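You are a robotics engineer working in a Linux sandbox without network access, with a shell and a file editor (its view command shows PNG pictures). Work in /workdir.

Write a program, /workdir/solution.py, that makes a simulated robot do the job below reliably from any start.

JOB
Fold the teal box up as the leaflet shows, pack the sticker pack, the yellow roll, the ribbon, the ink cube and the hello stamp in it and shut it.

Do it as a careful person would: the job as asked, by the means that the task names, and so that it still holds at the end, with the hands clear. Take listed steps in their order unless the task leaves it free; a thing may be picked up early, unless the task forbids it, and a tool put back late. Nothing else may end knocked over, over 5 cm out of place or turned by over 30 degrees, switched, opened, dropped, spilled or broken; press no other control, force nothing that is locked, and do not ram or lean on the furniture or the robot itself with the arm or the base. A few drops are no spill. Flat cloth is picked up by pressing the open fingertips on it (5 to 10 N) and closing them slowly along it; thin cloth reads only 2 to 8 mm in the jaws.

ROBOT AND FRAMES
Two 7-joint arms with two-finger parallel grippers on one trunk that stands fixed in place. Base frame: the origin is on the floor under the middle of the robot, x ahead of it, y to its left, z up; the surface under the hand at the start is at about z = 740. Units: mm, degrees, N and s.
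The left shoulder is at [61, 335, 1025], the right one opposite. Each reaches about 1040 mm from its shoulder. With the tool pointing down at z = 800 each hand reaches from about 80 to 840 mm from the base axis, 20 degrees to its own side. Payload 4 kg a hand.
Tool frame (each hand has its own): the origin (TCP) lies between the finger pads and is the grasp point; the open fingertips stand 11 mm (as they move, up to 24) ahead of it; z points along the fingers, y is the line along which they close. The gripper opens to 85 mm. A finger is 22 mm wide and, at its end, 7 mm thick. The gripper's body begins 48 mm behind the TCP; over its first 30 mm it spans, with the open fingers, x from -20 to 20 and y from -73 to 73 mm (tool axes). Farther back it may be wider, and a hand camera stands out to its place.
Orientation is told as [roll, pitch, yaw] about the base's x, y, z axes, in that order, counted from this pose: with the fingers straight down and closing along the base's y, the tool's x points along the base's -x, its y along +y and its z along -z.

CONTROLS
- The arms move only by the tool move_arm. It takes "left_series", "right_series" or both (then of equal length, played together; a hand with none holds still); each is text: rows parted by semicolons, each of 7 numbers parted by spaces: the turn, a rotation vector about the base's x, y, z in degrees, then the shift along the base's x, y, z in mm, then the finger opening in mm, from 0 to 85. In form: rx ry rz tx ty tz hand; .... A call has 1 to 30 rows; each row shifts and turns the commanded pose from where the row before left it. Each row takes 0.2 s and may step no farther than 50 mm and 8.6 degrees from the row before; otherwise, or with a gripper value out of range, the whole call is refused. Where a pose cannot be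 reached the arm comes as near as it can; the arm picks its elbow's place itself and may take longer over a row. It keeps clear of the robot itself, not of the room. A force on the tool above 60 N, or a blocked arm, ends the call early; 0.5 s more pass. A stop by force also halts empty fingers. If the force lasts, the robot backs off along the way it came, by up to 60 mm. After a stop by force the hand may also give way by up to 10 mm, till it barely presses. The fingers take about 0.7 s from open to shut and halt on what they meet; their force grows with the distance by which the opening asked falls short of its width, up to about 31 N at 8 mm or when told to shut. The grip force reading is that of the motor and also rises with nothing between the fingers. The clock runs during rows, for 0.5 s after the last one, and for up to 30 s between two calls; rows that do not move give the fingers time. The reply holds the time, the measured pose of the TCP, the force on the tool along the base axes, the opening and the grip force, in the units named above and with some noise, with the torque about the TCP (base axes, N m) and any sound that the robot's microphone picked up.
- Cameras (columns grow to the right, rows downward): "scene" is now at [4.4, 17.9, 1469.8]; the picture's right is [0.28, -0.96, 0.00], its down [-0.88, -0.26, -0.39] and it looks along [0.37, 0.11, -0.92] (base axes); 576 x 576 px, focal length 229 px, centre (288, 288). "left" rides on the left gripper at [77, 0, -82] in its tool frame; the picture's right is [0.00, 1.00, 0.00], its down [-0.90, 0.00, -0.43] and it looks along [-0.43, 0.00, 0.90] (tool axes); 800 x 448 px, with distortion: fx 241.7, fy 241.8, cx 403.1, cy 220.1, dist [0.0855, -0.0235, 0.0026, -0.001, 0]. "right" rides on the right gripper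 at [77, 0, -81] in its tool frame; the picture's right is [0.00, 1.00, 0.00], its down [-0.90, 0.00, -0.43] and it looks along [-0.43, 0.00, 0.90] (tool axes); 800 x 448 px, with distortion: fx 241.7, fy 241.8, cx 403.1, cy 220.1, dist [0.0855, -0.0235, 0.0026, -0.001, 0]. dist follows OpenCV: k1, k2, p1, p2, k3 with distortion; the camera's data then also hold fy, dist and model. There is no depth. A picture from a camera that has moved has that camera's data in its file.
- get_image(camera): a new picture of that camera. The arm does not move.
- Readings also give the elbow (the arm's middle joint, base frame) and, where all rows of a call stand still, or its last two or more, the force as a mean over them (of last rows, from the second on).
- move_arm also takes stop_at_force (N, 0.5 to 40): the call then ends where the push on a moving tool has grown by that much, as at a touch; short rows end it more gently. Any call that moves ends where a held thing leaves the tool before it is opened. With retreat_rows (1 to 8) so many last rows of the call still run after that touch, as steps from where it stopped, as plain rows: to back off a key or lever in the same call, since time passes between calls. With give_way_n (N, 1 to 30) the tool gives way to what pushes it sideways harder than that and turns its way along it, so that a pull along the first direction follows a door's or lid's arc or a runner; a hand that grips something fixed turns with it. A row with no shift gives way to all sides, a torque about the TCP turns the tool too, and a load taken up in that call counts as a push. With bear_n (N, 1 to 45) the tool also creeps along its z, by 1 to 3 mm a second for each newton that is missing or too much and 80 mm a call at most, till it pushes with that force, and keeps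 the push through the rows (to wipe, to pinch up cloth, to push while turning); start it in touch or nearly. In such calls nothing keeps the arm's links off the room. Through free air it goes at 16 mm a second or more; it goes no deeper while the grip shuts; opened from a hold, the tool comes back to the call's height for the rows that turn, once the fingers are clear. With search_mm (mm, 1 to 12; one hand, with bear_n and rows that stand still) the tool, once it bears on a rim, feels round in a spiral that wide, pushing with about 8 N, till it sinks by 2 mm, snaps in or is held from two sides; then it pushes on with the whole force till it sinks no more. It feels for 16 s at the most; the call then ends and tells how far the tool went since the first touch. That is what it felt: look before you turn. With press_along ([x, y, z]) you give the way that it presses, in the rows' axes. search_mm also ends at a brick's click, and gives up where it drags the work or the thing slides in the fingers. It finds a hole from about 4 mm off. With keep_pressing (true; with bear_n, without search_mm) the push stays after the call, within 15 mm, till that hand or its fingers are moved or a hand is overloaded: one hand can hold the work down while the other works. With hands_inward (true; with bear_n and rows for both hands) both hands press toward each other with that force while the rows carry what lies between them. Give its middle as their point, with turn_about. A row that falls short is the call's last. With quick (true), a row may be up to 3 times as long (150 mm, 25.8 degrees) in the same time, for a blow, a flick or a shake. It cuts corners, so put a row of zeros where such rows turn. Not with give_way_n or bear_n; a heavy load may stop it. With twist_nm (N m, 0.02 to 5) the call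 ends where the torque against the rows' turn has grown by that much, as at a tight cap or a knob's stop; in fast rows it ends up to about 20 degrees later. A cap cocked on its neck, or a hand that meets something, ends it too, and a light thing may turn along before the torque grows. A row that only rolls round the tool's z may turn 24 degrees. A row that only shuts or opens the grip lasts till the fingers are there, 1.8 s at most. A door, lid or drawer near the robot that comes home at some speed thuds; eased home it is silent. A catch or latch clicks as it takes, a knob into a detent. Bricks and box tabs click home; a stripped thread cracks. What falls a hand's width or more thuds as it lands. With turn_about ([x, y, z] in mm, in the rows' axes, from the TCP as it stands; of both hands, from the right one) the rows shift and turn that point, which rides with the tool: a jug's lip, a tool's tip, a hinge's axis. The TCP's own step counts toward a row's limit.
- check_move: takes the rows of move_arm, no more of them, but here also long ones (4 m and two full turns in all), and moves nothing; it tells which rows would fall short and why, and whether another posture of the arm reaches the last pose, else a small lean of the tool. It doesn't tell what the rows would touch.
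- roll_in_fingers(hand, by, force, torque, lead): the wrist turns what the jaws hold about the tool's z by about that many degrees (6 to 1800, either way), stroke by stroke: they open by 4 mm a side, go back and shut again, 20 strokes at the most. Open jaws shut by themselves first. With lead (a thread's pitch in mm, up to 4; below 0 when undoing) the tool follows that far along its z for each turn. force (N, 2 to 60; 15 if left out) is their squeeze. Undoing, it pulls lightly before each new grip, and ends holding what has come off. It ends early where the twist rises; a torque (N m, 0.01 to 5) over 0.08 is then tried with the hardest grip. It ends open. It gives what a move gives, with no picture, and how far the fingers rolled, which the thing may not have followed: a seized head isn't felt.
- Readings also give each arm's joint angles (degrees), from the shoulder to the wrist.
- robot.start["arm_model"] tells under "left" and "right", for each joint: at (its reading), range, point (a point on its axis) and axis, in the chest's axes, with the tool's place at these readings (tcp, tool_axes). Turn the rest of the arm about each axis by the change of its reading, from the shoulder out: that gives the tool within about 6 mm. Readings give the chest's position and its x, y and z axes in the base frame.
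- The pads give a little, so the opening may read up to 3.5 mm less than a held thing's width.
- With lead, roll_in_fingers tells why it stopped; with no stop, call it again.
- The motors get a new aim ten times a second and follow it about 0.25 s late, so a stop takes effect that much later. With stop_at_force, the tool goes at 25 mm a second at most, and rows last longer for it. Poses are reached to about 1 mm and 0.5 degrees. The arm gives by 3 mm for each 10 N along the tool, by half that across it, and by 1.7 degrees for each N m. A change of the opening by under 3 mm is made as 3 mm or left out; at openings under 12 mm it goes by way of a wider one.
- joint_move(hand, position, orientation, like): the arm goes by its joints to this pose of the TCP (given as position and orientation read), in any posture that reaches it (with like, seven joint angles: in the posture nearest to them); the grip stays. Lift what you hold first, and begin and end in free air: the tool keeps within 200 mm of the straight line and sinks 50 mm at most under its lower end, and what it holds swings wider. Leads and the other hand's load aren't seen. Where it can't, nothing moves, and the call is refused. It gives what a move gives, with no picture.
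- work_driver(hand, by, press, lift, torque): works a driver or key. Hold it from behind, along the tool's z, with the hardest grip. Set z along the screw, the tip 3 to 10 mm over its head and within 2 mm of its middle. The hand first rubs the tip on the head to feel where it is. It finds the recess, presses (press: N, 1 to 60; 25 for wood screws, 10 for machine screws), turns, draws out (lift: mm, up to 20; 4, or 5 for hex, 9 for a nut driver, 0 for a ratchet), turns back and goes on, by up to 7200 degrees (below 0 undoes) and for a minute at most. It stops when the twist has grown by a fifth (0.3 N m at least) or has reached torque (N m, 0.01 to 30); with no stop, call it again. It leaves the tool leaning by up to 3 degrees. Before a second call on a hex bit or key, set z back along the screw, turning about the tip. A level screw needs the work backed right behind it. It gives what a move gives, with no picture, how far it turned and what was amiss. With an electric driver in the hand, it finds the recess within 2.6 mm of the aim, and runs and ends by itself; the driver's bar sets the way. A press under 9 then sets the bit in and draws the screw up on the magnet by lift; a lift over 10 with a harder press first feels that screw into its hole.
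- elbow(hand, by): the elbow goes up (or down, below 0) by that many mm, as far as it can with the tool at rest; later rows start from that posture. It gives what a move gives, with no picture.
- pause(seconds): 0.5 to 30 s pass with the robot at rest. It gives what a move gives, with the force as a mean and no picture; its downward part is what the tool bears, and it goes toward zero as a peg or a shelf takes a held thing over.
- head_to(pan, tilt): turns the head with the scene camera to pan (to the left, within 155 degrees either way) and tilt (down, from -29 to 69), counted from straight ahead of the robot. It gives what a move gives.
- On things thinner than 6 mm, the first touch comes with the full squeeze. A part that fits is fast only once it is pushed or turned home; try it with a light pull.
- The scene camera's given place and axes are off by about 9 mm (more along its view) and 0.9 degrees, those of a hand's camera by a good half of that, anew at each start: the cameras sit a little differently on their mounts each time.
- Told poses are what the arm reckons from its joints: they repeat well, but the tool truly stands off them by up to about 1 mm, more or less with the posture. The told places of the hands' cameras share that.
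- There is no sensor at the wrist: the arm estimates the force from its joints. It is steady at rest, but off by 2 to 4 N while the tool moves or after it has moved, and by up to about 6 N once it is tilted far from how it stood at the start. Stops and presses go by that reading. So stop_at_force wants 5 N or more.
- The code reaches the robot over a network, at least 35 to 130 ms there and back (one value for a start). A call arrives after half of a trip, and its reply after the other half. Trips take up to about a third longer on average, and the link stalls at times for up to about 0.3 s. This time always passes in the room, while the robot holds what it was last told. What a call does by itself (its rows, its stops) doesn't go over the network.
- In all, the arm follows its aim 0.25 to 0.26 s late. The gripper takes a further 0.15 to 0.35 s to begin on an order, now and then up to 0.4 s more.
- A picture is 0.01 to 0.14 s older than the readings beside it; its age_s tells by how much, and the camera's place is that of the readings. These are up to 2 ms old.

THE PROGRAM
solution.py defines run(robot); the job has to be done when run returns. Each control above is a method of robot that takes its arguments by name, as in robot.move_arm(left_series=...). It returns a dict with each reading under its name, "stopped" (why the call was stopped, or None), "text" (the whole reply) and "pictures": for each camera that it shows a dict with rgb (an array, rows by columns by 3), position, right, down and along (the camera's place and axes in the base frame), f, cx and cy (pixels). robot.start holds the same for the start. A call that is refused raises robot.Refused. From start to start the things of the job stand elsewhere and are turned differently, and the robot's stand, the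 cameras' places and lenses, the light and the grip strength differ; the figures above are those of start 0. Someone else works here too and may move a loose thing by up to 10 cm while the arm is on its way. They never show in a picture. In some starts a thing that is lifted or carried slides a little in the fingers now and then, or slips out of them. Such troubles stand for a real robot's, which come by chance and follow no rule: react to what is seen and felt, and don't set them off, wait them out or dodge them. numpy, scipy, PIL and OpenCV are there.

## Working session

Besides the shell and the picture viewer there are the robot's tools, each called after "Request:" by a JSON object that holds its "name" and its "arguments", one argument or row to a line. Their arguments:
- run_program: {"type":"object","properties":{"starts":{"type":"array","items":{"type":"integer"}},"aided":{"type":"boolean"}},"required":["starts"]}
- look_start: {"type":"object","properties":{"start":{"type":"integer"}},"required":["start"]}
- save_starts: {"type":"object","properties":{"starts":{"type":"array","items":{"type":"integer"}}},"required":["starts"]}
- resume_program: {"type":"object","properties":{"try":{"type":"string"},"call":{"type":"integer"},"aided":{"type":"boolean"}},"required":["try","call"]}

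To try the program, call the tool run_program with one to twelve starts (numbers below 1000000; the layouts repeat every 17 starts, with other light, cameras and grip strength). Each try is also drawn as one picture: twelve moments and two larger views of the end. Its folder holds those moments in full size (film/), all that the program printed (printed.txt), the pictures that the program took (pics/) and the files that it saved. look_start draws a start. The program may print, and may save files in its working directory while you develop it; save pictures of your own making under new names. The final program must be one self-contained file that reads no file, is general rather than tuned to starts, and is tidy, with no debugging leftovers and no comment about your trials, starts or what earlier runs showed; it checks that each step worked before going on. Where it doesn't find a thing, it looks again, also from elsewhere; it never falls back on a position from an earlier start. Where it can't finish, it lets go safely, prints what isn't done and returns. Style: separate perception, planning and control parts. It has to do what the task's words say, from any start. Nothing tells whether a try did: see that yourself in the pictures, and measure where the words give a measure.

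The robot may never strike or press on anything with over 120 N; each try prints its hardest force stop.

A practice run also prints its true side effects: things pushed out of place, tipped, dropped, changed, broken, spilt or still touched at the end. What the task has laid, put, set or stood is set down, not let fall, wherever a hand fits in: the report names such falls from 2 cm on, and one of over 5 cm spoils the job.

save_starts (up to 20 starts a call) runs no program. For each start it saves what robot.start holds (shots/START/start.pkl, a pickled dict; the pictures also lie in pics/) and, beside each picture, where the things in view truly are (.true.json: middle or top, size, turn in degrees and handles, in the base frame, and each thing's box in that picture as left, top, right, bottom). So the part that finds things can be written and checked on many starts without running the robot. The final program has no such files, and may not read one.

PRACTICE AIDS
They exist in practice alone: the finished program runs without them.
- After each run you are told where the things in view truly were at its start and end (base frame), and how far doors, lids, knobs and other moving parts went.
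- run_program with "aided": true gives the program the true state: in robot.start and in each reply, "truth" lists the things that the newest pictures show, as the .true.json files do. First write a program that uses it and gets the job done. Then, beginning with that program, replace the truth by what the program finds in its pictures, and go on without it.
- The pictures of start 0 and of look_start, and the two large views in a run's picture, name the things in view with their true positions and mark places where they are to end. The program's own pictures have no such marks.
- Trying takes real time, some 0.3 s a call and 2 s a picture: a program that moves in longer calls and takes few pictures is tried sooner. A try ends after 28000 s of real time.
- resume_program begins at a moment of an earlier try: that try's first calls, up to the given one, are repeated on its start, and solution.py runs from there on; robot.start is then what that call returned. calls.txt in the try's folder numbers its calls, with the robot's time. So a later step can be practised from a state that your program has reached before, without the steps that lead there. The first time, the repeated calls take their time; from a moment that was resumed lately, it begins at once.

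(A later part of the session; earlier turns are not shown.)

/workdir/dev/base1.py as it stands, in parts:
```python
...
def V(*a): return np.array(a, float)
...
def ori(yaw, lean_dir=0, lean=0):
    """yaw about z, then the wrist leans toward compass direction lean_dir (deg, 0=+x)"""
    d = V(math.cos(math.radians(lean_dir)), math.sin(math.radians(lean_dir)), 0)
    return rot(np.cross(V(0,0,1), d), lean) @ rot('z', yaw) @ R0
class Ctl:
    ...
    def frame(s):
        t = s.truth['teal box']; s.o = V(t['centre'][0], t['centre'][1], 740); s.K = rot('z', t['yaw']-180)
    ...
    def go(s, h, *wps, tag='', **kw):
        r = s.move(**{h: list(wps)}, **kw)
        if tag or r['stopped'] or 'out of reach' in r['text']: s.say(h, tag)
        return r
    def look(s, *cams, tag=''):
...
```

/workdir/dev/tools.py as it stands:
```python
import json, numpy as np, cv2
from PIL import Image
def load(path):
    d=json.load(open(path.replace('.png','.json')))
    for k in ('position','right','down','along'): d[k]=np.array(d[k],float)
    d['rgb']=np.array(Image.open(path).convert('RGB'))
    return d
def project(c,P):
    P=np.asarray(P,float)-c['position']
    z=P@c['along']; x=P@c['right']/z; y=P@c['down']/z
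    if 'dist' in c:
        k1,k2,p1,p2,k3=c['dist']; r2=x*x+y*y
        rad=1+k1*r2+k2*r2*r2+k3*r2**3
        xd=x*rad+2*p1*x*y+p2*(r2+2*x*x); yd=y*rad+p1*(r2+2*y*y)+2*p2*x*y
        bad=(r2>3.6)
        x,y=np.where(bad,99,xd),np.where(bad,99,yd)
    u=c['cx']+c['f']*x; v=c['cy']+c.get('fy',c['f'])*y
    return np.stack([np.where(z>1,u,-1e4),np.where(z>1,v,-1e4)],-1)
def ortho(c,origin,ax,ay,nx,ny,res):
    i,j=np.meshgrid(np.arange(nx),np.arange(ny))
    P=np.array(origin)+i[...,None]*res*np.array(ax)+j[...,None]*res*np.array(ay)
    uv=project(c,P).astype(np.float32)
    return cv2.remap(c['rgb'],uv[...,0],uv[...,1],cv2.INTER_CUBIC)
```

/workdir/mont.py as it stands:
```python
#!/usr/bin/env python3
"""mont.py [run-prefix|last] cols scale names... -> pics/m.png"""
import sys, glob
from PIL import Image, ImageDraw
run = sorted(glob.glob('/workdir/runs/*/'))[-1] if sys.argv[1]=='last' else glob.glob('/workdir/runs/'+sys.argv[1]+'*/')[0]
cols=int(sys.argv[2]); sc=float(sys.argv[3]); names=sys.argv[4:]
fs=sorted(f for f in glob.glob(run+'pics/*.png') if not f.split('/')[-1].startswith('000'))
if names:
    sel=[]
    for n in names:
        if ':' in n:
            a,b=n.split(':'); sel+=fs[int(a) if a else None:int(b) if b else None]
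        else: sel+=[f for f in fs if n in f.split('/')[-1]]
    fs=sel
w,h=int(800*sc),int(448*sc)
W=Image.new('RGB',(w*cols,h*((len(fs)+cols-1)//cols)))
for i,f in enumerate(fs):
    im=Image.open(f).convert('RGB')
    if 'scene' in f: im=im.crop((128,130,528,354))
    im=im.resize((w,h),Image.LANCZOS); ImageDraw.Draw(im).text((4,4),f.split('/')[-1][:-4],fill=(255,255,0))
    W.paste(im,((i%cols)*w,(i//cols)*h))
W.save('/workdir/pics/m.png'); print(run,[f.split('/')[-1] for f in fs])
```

View /workdir/pics/m.png

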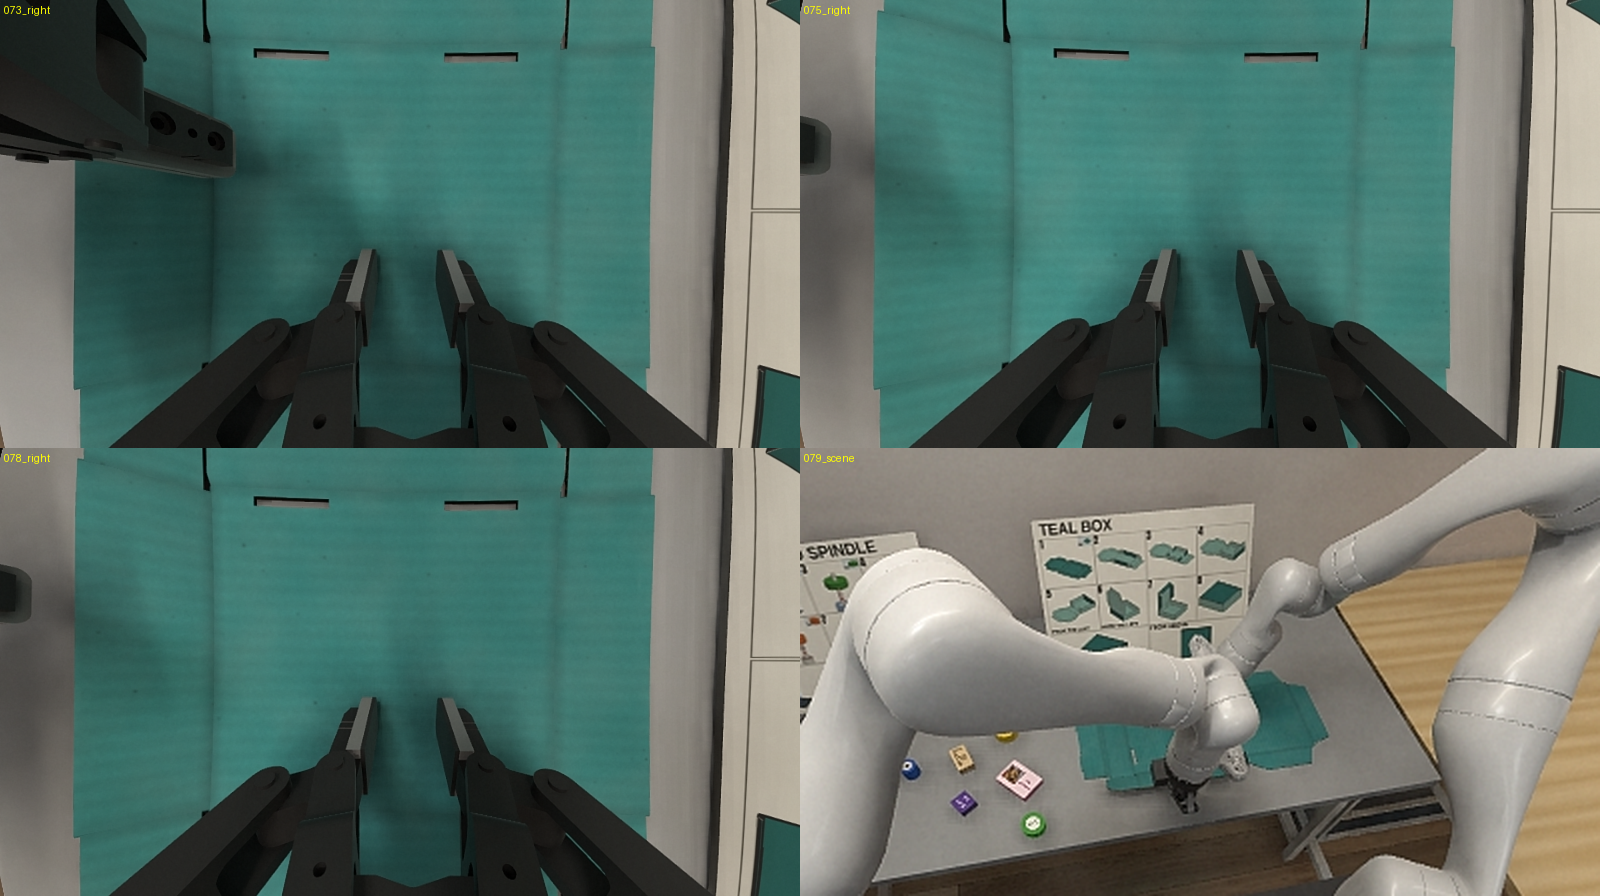

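```bash
cd /workdir && cat runs/015*/printed.txt | cut -c1-250; cat runs/014*/printed.txt | cut -c1-250 | tail -40
```

```text
LOOK  box=503,-214,741/179/0 Rside=25.3
LOOK held box=504,-214,741/179/0 Rside=85.1
LOOK  box=504,-214,741/179/0 Rside=34.6
LOOK held box=504,-214,741/179/0 Rside=84.2
LOOK  box=504,-214,741/179/0 Rside=35.8
LOOK held box=504,-214,741/179/0 Rside=85.2
LOOK  box=504,-214,741/179/0 Rside=35.9
LOOK held box=505,-214,741/179/0 Rside=84.9
LOOK  box=505,-214,741/179/0 Rside=35.4
LOOK held box=505,-214,741/179/0 Rside=84.3
LOOK  box=505,-214,741/179/0 Rside=33.1
LOOK held box=506,-214,741/179/0 Rside=82.9
LOOK  box=506,-214,741/179/0 Rside=33.4
LOOK held box=507,-214,741/179/0 Rside=122.8
LOOK  box=507,-214,741/179/0 Rside=37.5
LOOK held box=507,-214,741/179/0 Rside=123.0
LOOK  box=507,-214,741/179/0 Rside=37.9
LOOK held box=507,-214,741/179/0 Rside=123.9
LOOK  box=507,-214,741/179/0 Rside=38.6
LOOK held box=507,-213,741/179/0 Rside=123.6
LOOK  box=507,-213,741/179/0 Rside=38.2
LOOK held box=507,-213,741/179/0 Rside=123.4
LOOK  box=507,-213,741/179/0 Rside=37.9
LOOK held box=507,-213,741/179/0 Rside=123.1
LOOK  box=507,-213,741/179/0 Rside=37.6
LOOK  box=508,-214,741/179/0 Rside=37.6
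LOOK  box=504,-214,741/179/0 Rback_ear=-1.3 Rfront_ear=-1.3 Rside=72.9
bear t=118.1 r p [ 56.  -49.7  27.7] F [-6.5 -2.9 24.7] w 0.0 cmd [ 55. -50.  32.]  
arc150 t=123.7 l p [-67.4  20.   49.2] F [-6.1  2.2  6.6] w 0.0 cmd [-65.2  20.   44.7]  
LOOK  box=504,-214,741/179/0 Rback_ear=-9.5 Rfront_ear=-9.6 Rside=139.3
LOOK  box=504,-214,741/179/0 Rback_ear=-0.8 Rfront_ear=-0.8 Rside=68.7
arc150 t=131.1 l p [-67.5  19.4  49.1] F [-5.2  2.2  7.2] w 0.0 cmd [-65.2  20.   44.7]  
LOOK  box=504,-214,741/179/0 Rback_ear=-11.5 Rfront_ear=-11.5 Rside=140.0
LOOK  box=505,-214,741/179/0 Rback_ear=-0.9 Rfront_ear=-1.0 Rside=83.4
arc165 t=152.2 l p [-63.9  19.5  44.8] F [-7.5  5.8 14.9] w 0.0 cmd [-60.9  20.   35.7]  
LOOK  box=505,-214,741/179/0 Rback_ear=-28.0 Rfront_ear=-28.0 Rside=147.1
LOOK  box=505,-214,741/179/0 Rback_ear=-12.4 Rfront_ear=-12.4 Rside=85.5
arc175 t=160.8 l p [-60.5  19.4  39.2] F [-6.9  3.9 13.8] w 0.0 cmd [-59.4  20.   29.2]  
LOOK  box=505,-214,741/179/0 Rback_ear=-67.1 Rfront_ear=-67.1 Rside=158.3
LOOK  box=505,-214,741/179/0 Rback_ear=-33.7 Rfront_ear=-33.7 Rside=89.4
arc185 t=169.9 l p [-60.1  19.1  36.7] F [-7.8  7.3 21.3] w 0.0 cmd [-59.   20.   22.6]  
LOOK  box=505,-214,741/179/0 Rback_ear=-78.3 Rfront_ear=-78.3 Rside=160.9
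LOOK  box=505,-214,741/179/0 Rback_ear=-39.3 Rfront_ear=-39.3 Rside=92.6
LOOK  box=505,-214,741/179/0 Rback_ear=-39.3 Rfront_ear=-39.3 Rside=92.6
```

```bash
cd /workdir && ls runs/013*/ runs/015*/; cat runs/013*/printed.txt | cut -c1-250; ./mont.py 015 2 1.0 1:3 13:15
```

```text
runs/013_start14/:
calls.txt
film
film.png
pics
printed.txt
solution.py

runs/015_start14/:
calls.txt
film
film.png
pics
printed.txt
solution.py
LOOK  box=503,-214,741/179/0 Rside=25.3
arc75 t=79.0 l p [-111.7   19.4   61.9] F [-7.1  1.8  2.8] w 0.0 cmd [-106.9   20.    60.6]  
LOOK  box=503,-214,741/179/0 Rside=69.6
LOOK  box=503,-214,741/179/0 Rside=34.2
arc95 t=85.0 l p [-96.1  19.7  60.1] F [-4.8  0.7 -0.9] w 0.0 cmd [-93.7  20.   61.8]  
LOOK  box=504,-214,741/179/0 Rside=96.5
LOOK  box=504,-214,741/179/0 Rside=48.8
arc110 t=92.1 l p [-85.8  19.4  59. ] F [-4.   0.9  0.1] w 0.0 cmd [-84.1  20.   59.6]  
LOOK  box=504,-214,741/179/0 Rside=109.6
LOOK  box=504,-214,741/179/0 Rside=56.7
arc125 t=100.2 l p [-76.   19.1  54.7] F [-4.3  1.3  2.1] w 0.0 cmd [-75.3  20.   55. ]  
LOOK  box=504,-214,741/179/0 Rside=123.3
LOOK  box=504,-214,741/179/0 Rside=64.9
arc140 t=108.9 l p [-69.4  18.8  49.8] F [-5.2  0.2  4.8] w 0.0 cmd [-68.   20.   48.3]  
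LOOK  box=504,-214,741/179/0 Rback_ear=-1.7 Rfront_ear=-1.7 Rside=135.3
LOOK  box=504,-214,741/179/0 Rback_ear=-1.3 Rfront_ear=-1.3 Rside=72.9
/workdir/runs/015_start14/ ['083_right.png', '086_right.png', '121_right.png', '123_right.png']
```

View /workdir/pics/m.png

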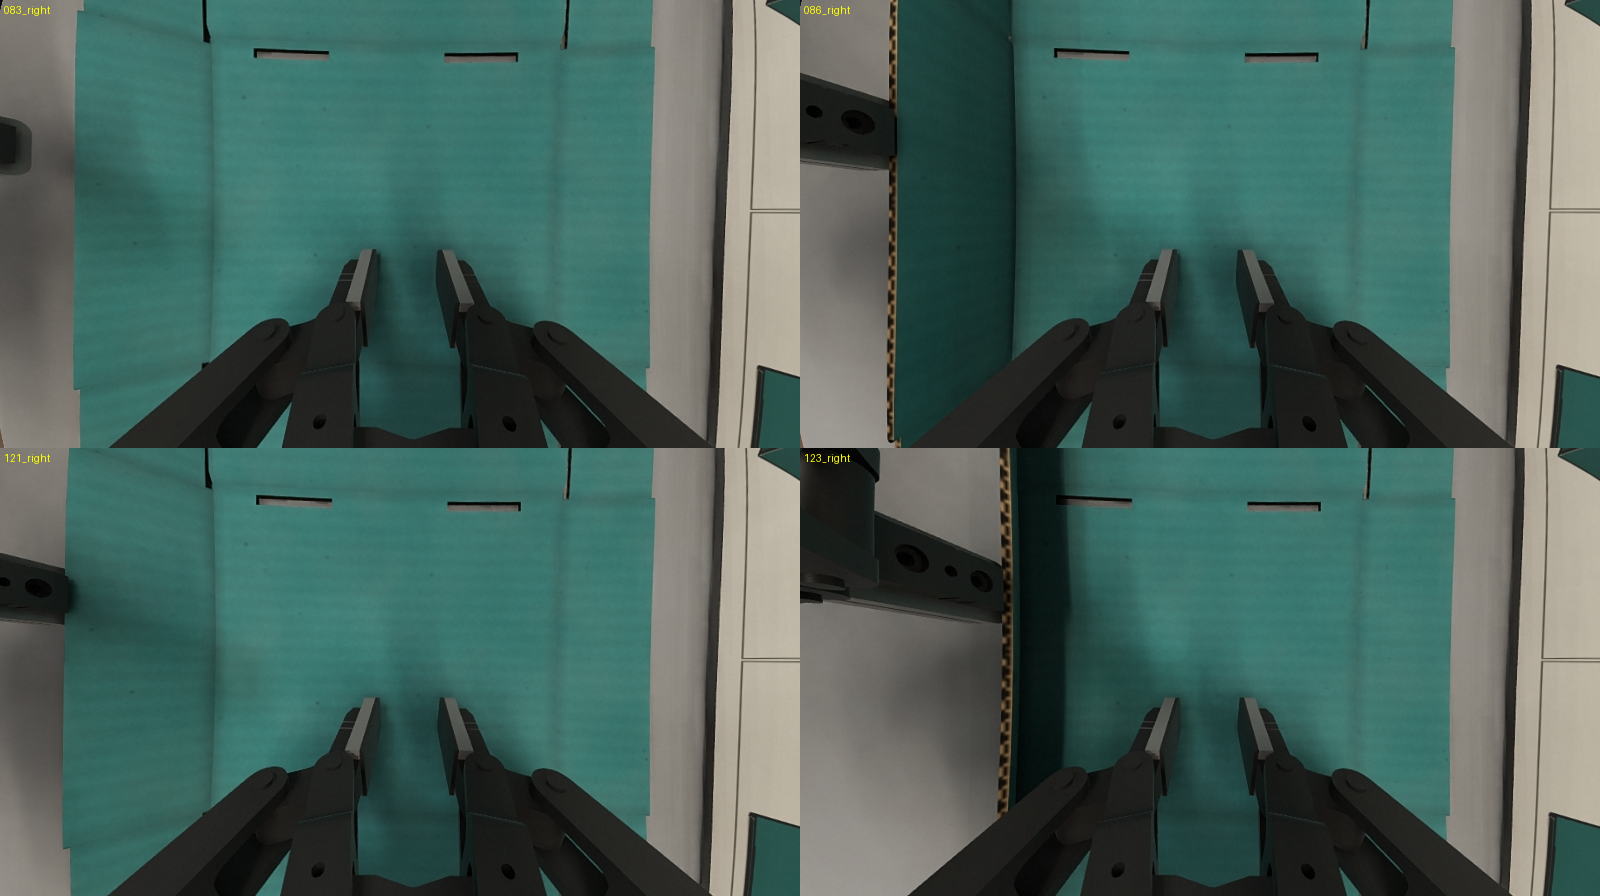

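```bash
cd /workdir && sed -n '/^def run/,$p' runs/013*/solution.py; sed -n '/^def run/,$p' runs/014*/solution.py;  ./mont.py 013 3 0.66 1:13
```

```text
def run(robot):
    c = Ctl(robot); c.look('right'); c.frame()
    Rl = ori(90, 180, 10)
    f = V(0,7,24)
    if (Rl @ f)[0] < (Rl @ V(0,-7,24))[0]: f = V(0,-7,24)
    def at(u, z, R=Rl): return (V(u,20,z) - R @ f, R)
    L = 45
    def arc(a, push=0, r=38): return at(-86-r*math.cos(math.radians(a))+push, 1.5+r*math.sin(math.radians(a)))
    for top in (75, 95, 110, 125, 140):
        c.go('left', at(-150, 12), at(-125, 14), *[arc(a) for a in range(35, top+1, 5)], (None,), (None,), tag='arc%d' % top)
        c.look('right')
        c.go('left', *[arc(a) for a in range(top, 39, -10)], at(-150, 22))
        c.look('right')
def run(robot):
    c = Ctl(robot); c.look('right'); c.frame()
    c.move(left=[(c.at('left')+V(0,0,10),)], right=[(c.at('right')+V(0,0,20),)])
    c.sync('left'); c.sync('right')
    Rr = ori(-90, -60, 30)
    c.go('right', ((55,-50,45), Rr, 0), ((55,-50,32), Rr, 0))
    c.go('right', *[(None,)]*10, bear_n=25, press_along=(0,0,-1), keep_pressing=True, tag='bear')
    Rl = ori(90, 180, 10)
    f = V(0,7,24)
    if (Rl @ f)[0] < (Rl @ V(0,-7,24))[0]: f = V(0,-7,24)
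    def at(u, z, R=Rl): return (V(u,20,z) - R @ f, R)
    def arc(a, r=38): return at(-86-r*math.cos(math.radians(a))-2*math.sin(math.radians(a)), 1.5+r*math.sin(math.radians(a))-2*math.cos(math.radians(a)))
    c.go('left', at(-150, 30), at(-110, 30), arc(70))
    for top, wait in ((150, 0), (150, 15), (165, 0), (175, 0), (185, 0)):
        c.go('left', *[arc(a) for a in range(70, top+1, 5)], (None,), (None,), tag='arc%d' % top)
        if wait:
            for i in range(2): c.go('left', *[(None,)]*30)
        c.look('right')
        c.go('left', *[arc(a) for a in range(top, 69, -10)], arc(65))
        c.look('right')
    c.look('scene')
/workdir/runs/013_start14/ ['082_right.png', '084_right.png', '087_right.png', '089_right.png', '092_right.png', '094_right.png', '097_right.png', '100_right.png', '102_right.png', '105_right.png', '107_right.png']
```

View /workdir/pics/m.png

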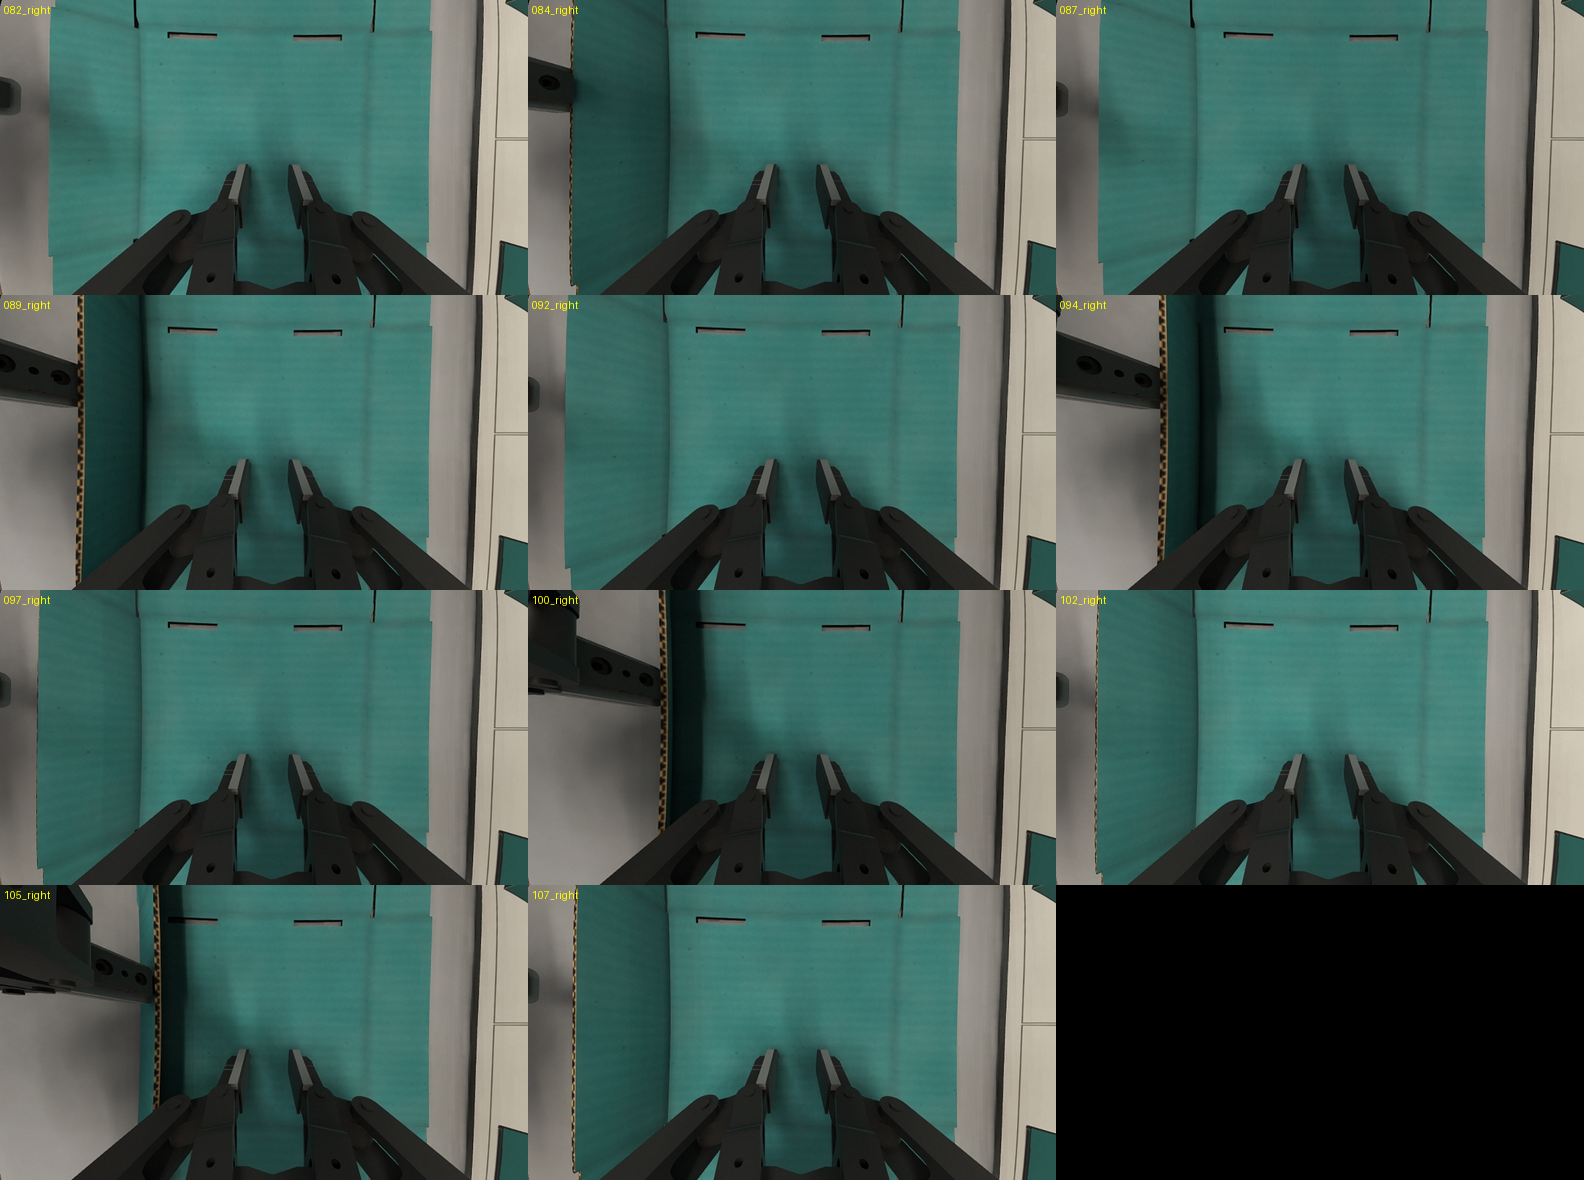

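```bash
cd /workdir && cat > dev/e3.py <<'EOF'
def run(robot):
    c = Ctl(robot); c.look('right'); c.frame()
    Rl = ori(90, 180, 10)
    f = V(0,7,24)
    if (Rl @ f)[0] < (Rl @ V(0,-7,24))[0]: f = V(0,-7,24)
    def at(u, z, R=Rl): return (V(u,20,z) - R @ f, R)
    def arc(a, push=0, r=38): return at(-86-r*math.cos(math.radians(a))+push, 1.5+r*math.sin(math.radians(a)))
    c.go('left', at(-150, 12), at(-125, 14), *[arc(a) for a in range(35, 50, 5)])
    for top, wait in ((70, 0), (90, 0), (90, 5), (90, 20), (110, 0), (110, 20), (130, 0), (130, 20)):
        c.go('left', *[arc(a) for a in range(60, top+1, 10)], (None,), (None,))
        if wait: robot.pause(seconds=wait)
        c.look('right', tag='held %d' % wait)
        c.go('left', *[arc(a) for a in range(top, 89, -10)], *[at(u, 40) for u in range(-100, -141, -10)])
        c.look('right')
        c.go('left', at(-140, 30), arc(50))
    c.go('left', at(-140, 30))
    c.look('right')
    robot.pause(seconds=30)
    c.look('right')
EOF
cat dev/base1.py dev/e3.py > solution.py
```

```text
(no output)
```

Request:
{"name": "resume_program", "arguments": {
  "try": "012_start14",
  "call": 68,
  "aided": true
}}

```text
start 14: the program ran to its end; ended at 222 s after 50 calls; force stops 0; side effects: order is still touched; picture: runs/016_start14/film.png
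truly, at the start (base frame, mm): teal box middle [493.0, -213.0, 741.0], turned 179.0 degrees; sticker pack middle [442.0, 82.0, 748.0], turned -137.0 degrees; teal box inside top [493.0, -215.0, 743.0], turned 179.0 degrees; yellow roll middle [559.0, 100.0, 751.0], turned 87.0 degrees; ribbon middle [347.0, 65.0, 749.0], turned 105.0 degrees; ink cube middle [412.0, 184.0, 749.0], turned 37.0 degrees; hello stamp middle [506.0, 185.0, 750.0], turned -159.0 degrees; black thumb nut middle [550.0, 400.0, 867.0], turned -90.0 degrees; white drive gear middle [550.0, 400.0, 853.0], turned -90.0 degrees; orange collar middle [550.0, 400.0, 841.0], turned -90.0 degrees; new roller middle [500.0, 280.0, 754.0], turned -90.0 degrees; ball bearing middle [550.0, 400.0, 829.0], turned -90.0 degrees; brass sleeve middle [550.0, 400.0, 815.0], turned -90.0 degrees; green guide wheel middle [550.0, 400.0, 801.0], turned -90.0 degrees; worn roller middle [550.0, 400.0, 782.0], turned -90.0 degrees; teal box front wall middle [494.0, -109.0, 741.0], turned to -0.0 degrees (shut 90.0, open 0.0)
truly, at the end (base frame, mm): teal box middle [505.0, -214.0, 741.0], turned 179.0 degrees; sticker pack middle [442.0, 82.0, 748.0], turned -137.0 degrees; teal box inside top [505.0, -215.0, 743.0], turned 179.0 degrees; yellow roll middle [559.0, 100.0, 751.0], turned 87.0 degrees; ribbon middle [347.0, 65.0, 749.0], turned 105.0 degrees; ink cube middle [412.0, 184.0, 749.0], turned 37.0 degrees; hello stamp middle [506.0, 185.0, 750.0], turned -159.0 degrees; teal box right side middle [399.0, -211.0, 753.0], turned to 30.6 degrees (shut 90.0, open 0.0); teal box back wall middle [503.0, -318.0, 742.0], turned to 0.3 degrees (shut 90.0, open 0.0); teal box right front ear middle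 [401.0, -105.0, 753.0], turned to -0.0 degrees (shut 90.0, open 0.0); teal box left side middle [614.0, -216.0, 742.0], turned to 0.2 degrees (shut 90.0, open 0.0); teal box left back ear middle [612.0, -319.0, 742.0], turned to 0.3 degrees (shut 90.0, open 0.0); teal box right back ear middle [397.0, -315.0, 753.0], turned to -0.0 degrees (shut 90.0, open 0.0); teal box front wall middle [507.0, -109.0, 742.0], turned to 0.1 degrees (shut 90.0, open 0.0); teal box lid middle [501.0, -417.0, 742.0], turned to -0.3 degrees (shut 90.0, open 0.0); teal box wall top middle [508.0, -83.0, 742.0], turned to -0.0 degrees (shut 90.0, open 0.0)
truly, parts that move: teal box front wall turns from 90 (shut) to 0 (open) degrees: -0 at the start, -0 to 0.1 on the way, 0.1 at the end; teal box right side turns from 90 (shut) to 0 (open) degrees: 25.3 at the start, 25.3 to 64.3 on the way, 30.6 at the end; teal box back wall turns from 90 (shut) to 0 (open) degrees: 0.2 at the start, 0.2 to 0.3 on the way, 0.3 at the end; teal box right front ear turns from 90 (shut) to 0 (open) degrees: -0 at the start, -0 to -0 on the way, -0 at the end; teal box left side turns from 90 (shut) to 0 (open) degrees: 0.1 at the start, 0.1 to 0.2 on the way, 0.2 at the end; teal box left back ear turns from 90 (shut) to 0 (open) degrees: 0.2 at the start, 0.2 to 0.3 on the way, 0.3 at the end; teal box right back ear turns from 90 (shut) to 0 (open) degrees: 0 at the start, 0 to 0 on the way, -0 at the end; teal box lid turns from 90 (shut) to 0 (open) degrees: -0.2 at the start, -0.3 to -0.2 on the way, -0.3 at the end
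LOOK  box=503,-214,741/179/0 Rside=25.3
LOOK held 0 box=504,-214,741/179/0 Rside=64.3
LOOK  box=504,-214,741/179/0 Rside=30.7
LOOK held 0 box=504,-214,741/179/0 Rside=30.7
LOOK  box=504,-214,741/179/0 Rside=30.7
LOOK held 5 box=504,-214,741/179/0 Rside=30.7
LOOK  box=504,-214,741/179/0 Rside=30.7
LOOK held 20 box=504,-214,741/179/0 Rside=30.7
LOOK  box=504,-214,741/179/0 Rside=30.7
LOOK held 0 box=504,-214,741/179/0 Rside=30.7
LOOK  box=504,-214,741/179/0 Rside=30.7
LOOK held 20 box=505,-214,741/179/0 Rside=30.6
LOOK  box=505,-214,741/179/0 Rside=30.6
LOOK held 0 box=505,-214,741/179/0 Rside=30.6
LOOK  box=505,-214,741/179/0 Rside=30.6
LOOK held 20 box=505,-214,741/179/0 Rside=30.6
LOOK  box=505,-214,741/179/0 Rside=30.6
LOOK  box=505,-214,741/179/0 Rside=30.6
LOOK  box=505,-214,741/179/0 Rside=30.6
```

```bash
cd /workdir && python3 - <<'EOF'
s=open('dev/e3.py').read()
s=s.replace("c.go('left', at(-140, 30), arc(50))","c.go('left', at(-150, 30), at(-140, 14), at(-125,14), *[arc(a) for a in range(35, 56, 5)])").replace("(70, 0), ","")
s=s.replace("    c.go('left', at(-140, 30))\n    c.look('right')\n","    c.go('left', at(-150, 30))\n    c.look('right')\n")
open('dev/e3.py','w').write(s)
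EOF
cat dev/base1.py dev/e3.py > solution.py
```

```text
(no output)
```

Request:
{"name": "resume_program", "arguments": {
  "try": "012_start14",
  "call": 68,
  "aided": true
}}

```text
start 14: the program ran to its end; ended at 225 s after 45 calls; force stops 0; side effects: order is still touched; picture: runs/017_start14/film.png
truly, at the start (base frame, mm): teal box middle [493.0, -213.0, 741.0], turned 179.0 degrees; sticker pack middle [442.0, 82.0, 748.0], turned -137.0 degrees; teal box inside top [493.0, -215.0, 743.0], turned 179.0 degrees; yellow roll middle [559.0, 100.0, 751.0], turned 87.0 degrees; ribbon middle [347.0, 65.0, 749.0], turned 105.0 degrees; ink cube middle [412.0, 184.0, 749.0], turned 37.0 degrees; hello stamp middle [506.0, 185.0, 750.0], turned -159.0 degrees; black thumb nut middle [550.0, 400.0, 867.0], turned -90.0 degrees; white drive gear middle [550.0, 400.0, 853.0], turned -90.0 degrees; orange collar middle [550.0, 400.0, 841.0], turned -90.0 degrees; new roller middle [500.0, 280.0, 754.0], turned -90.0 degrees; ball bearing middle [550.0, 400.0, 829.0], turned -90.0 degrees; brass sleeve middle [550.0, 400.0, 815.0], turned -90.0 degrees; green guide wheel middle [550.0, 400.0, 801.0], turned -90.0 degrees; worn roller middle [550.0, 400.0, 782.0], turned -90.0 degrees; teal box front wall middle [494.0, -109.0, 741.0], turned to -0.0 degrees (shut 90.0, open 0.0)
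truly, at the end (base frame, mm): teal box middle [506.0, -214.0, 741.0], turned 179.0 degrees; sticker pack middle [442.0, 82.0, 748.0], turned -137.0 degrees; teal box inside top [506.0, -215.0, 743.0], turned 179.0 degrees; ribbon middle [347.0, 65.0, 749.0], turned 105.0 degrees; ink cube middle [412.0, 184.0, 749.0], turned 37.0 degrees; hello stamp middle [506.0, 185.0, 750.0], turned -159.0 degrees; teal box back wall middle [503.0, -318.0, 742.0], turned to 0.3 degrees (shut 90.0, open 0.0); teal box right side middle [413.0, -211.0, 763.0], turned to 74.4 degrees (shut 90.0, open 0.0); teal box left side middle [615.0, -216.0, 742.0], turned to 0.2 degrees (shut 90.0, open 0.0); teal box right front ear middle [416.0, -105.0, 763.0], turned to -0.0 degrees (shut 90.0, open 0.0); teal box left back ear middle [612.0, -320.0, 742.0], turned to 0.3 degrees (shut 90.0, open 0.0); teal box right back ear middle [411.0, -315.0, 763.0], turned to 0.0 degrees (shut 90.0, open 0.0); teal box front wall middle [508.0, -109.0, 742.0], turned to 0.1 degrees (shut 90.0, open 0.0); teal box lid middle [501.0, -417.0, 742.0], turned to -0.3 degrees (shut 90.0, open 0.0); teal box wall top middle [509.0, -83.0, 742.0], turned to -0.0 degrees (shut 90.0, open 0.0); teal box left front ear middle [617.0, -109.0, 742.0], turned to 0.0 degrees (shut 90.0, open 0.0)
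truly, parts that move: teal box front wall turns from 90 (shut) to 0 (open) degrees: -0 at the start, -0 to 0.2 on the way, 0.1 at the end; teal box right side turns from 90 (shut) to 0 (open) degrees: 25.3 at the start, 25.3 to 126.4 on the way, 74.4 at the end; teal box back wall turns from 90 (shut) to 0 (open) degrees: 0.2 at the start, 0.2 to 0.3 on the way, 0.3 at the end; teal box right front ear turns from 90 (shut) to 0 (open) degrees: -0 at the start, -0 to -0 on the way, -0 at the end; teal box left side turns from 90 (shut) to 0 (open) degrees: 0.1 at the start, 0.1 to 0.2 on the way, 0.2 at the end; teal box left back ear turns from 90 (shut) to 0 (open) degrees: 0.2 at the start, 0.2 to 0.3 on the way, 0.3 at the end; teal box right back ear turns from 90 (shut) to 0 (open) degrees: 0 at the start, 0 to 0 on the way, 0 at the end; teal box lid turns from 90 (shut) to 0 (open) degrees: -0.2 at the start, -0.3 to -0.2 on the way, -0.3 at the end
LOOK  box=503,-214,741/179/0 Rside=25.3
LOOK held 0 box=504,-214,741/179/0 Rside=83.9
LOOK  box=504,-214,741/179/0 Rside=41.9
LOOK held 5 box=504,-214,741/179/0 Rside=91.8
LOOK  box=504,-214,741/179/0 Rside=52.3
LOOK held 20 box=505,-214,741/179/0 Rside=91.7
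LOOK  box=505,-214,741/179/0 Rside=53.2
LOOK held 0 box=505,-214,741/179/0 Rside=108.1
LOOK  box=505,-214,741/179/0 Rside=58.0
LOOK held 20 box=505,-214,741/179/0 Rside=107.6
LOOK  box=505,-214,741/179/0 Rside=63.0
LOOK held 0 box=505,-214,741/179/0 Rside=126.4
LOOK  box=505,-214,741/179/0 Rside=68.6
LOOK held 20 box=506,-214,741/179/0 Rside=125.9
LOOK  box=506,-214,741/179/0 Rside=74.4
LOOK  box=506,-214,741/179/0 Rside=74.4
LOOK  box=506,-214,741/179/0 Rside=74.4
```

```bash
cd /workdir && python3 - <<'EOF'
import json,glob,sys
sys.path.insert(0,'dev')
from tools import *
ims=[]
for s in range(17):
    T={}
    for f in glob.glob(f'shots/{s}/pics/*.true.json'):
        d=json.load(open(f))
        for t in (d if isinstance(d,list) else d.get('things',d.get('truth',[]))): T[t['name']]=t
    b=T['teal box']; l=T.get('teal box leaflet',{})
    print(s,b['centre'],b['yaw'],'leaflet',l.get('centre'),l.get('yaw'),l.get('size'), l.get('tilt'))
    c=load(f'shots/{s}/pics/000_scene.png')
    o=ortho(c,(850,650,740),(0,-1,0),(-1,0,0),500,260,3.0).copy()
    for x in (200,300,400,500,600,700): cv2.line(o,(0,int((850-x)/3)),(8,int((850-x)/3)),(255,0,0),1)
    for y in (-600,-400,-200,0,200,400): cv2.line(o,(int((650-y)/3),250),(int((650-y)/3),259),(255,0,0),1)
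    cv2.putText(o,str(s),(5,20),0,0.7,(255,255,0),2)
    ims.append(o)
ims.append(ims[-1]*0)
W=np.vstack([np.hstack(ims[i:i+3]) for i in range(0,18,3)])
Image.fromarray(W).save('pics/m.png')
EOF
```

```text
0 [409.0, -109.0, 741.0] 165.0 leaflet [699.0, -93.0, 873.0] -94.0 [420.0, 193.0, 265.0] 0
1 [402.0, -199.0, 741.0] 170.0 leaflet [696.0, -181.0, 873.0] -92.0 [420.0, 193.0, 265.0] 0
2 [365.0, -180.0, 741.0] 176.0 leaflet [713.0, -249.0, 873.0] -84.0 [420.0, 193.0, 265.0] 0
3 [471.0, -214.0, 741.0] -165.0 leaflet None None None None
4 [334.0, -246.0, 741.0] 174.0 leaflet [659.0, -166.0, 873.0] -84.0 [420.0, 193.0, 265.0] 0
5 [388.0, -228.0, 741.0] 172.0 leaflet None None None None
6 [420.0, -298.0, 741.0] 169.0 leaflet None None None None
7 [487.0, -228.0, 741.0] -170.0 leaflet None None None None
8 [396.0, -181.0, 741.0] 154.0 leaflet None None None None
9 [376.0, -192.0, 741.0] -176.0 leaflet None None None None
10 [504.0, -100.0, 741.0] 147.0 leaflet None None None None
11 [414.0, -60.0, 741.0] -179.0 leaflet None None None None
12 [407.0, -196.0, 741.0] 156.0 leaflet None None None None
13 [374.0, -216.0, 741.0] -173.0 leaflet [716.0, -228.0, 873.0] -94.0 [420.0, 193.0, 265.0] 0
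14 [493.0, -213.0, 741.0] 179.0 leaflet None None None None
15 [437.0, -235.0, 741.0] -164.0 leaflet None None None None
16 [475.0, -252.0, 741.0] 171.0 leaflet None None None None
```

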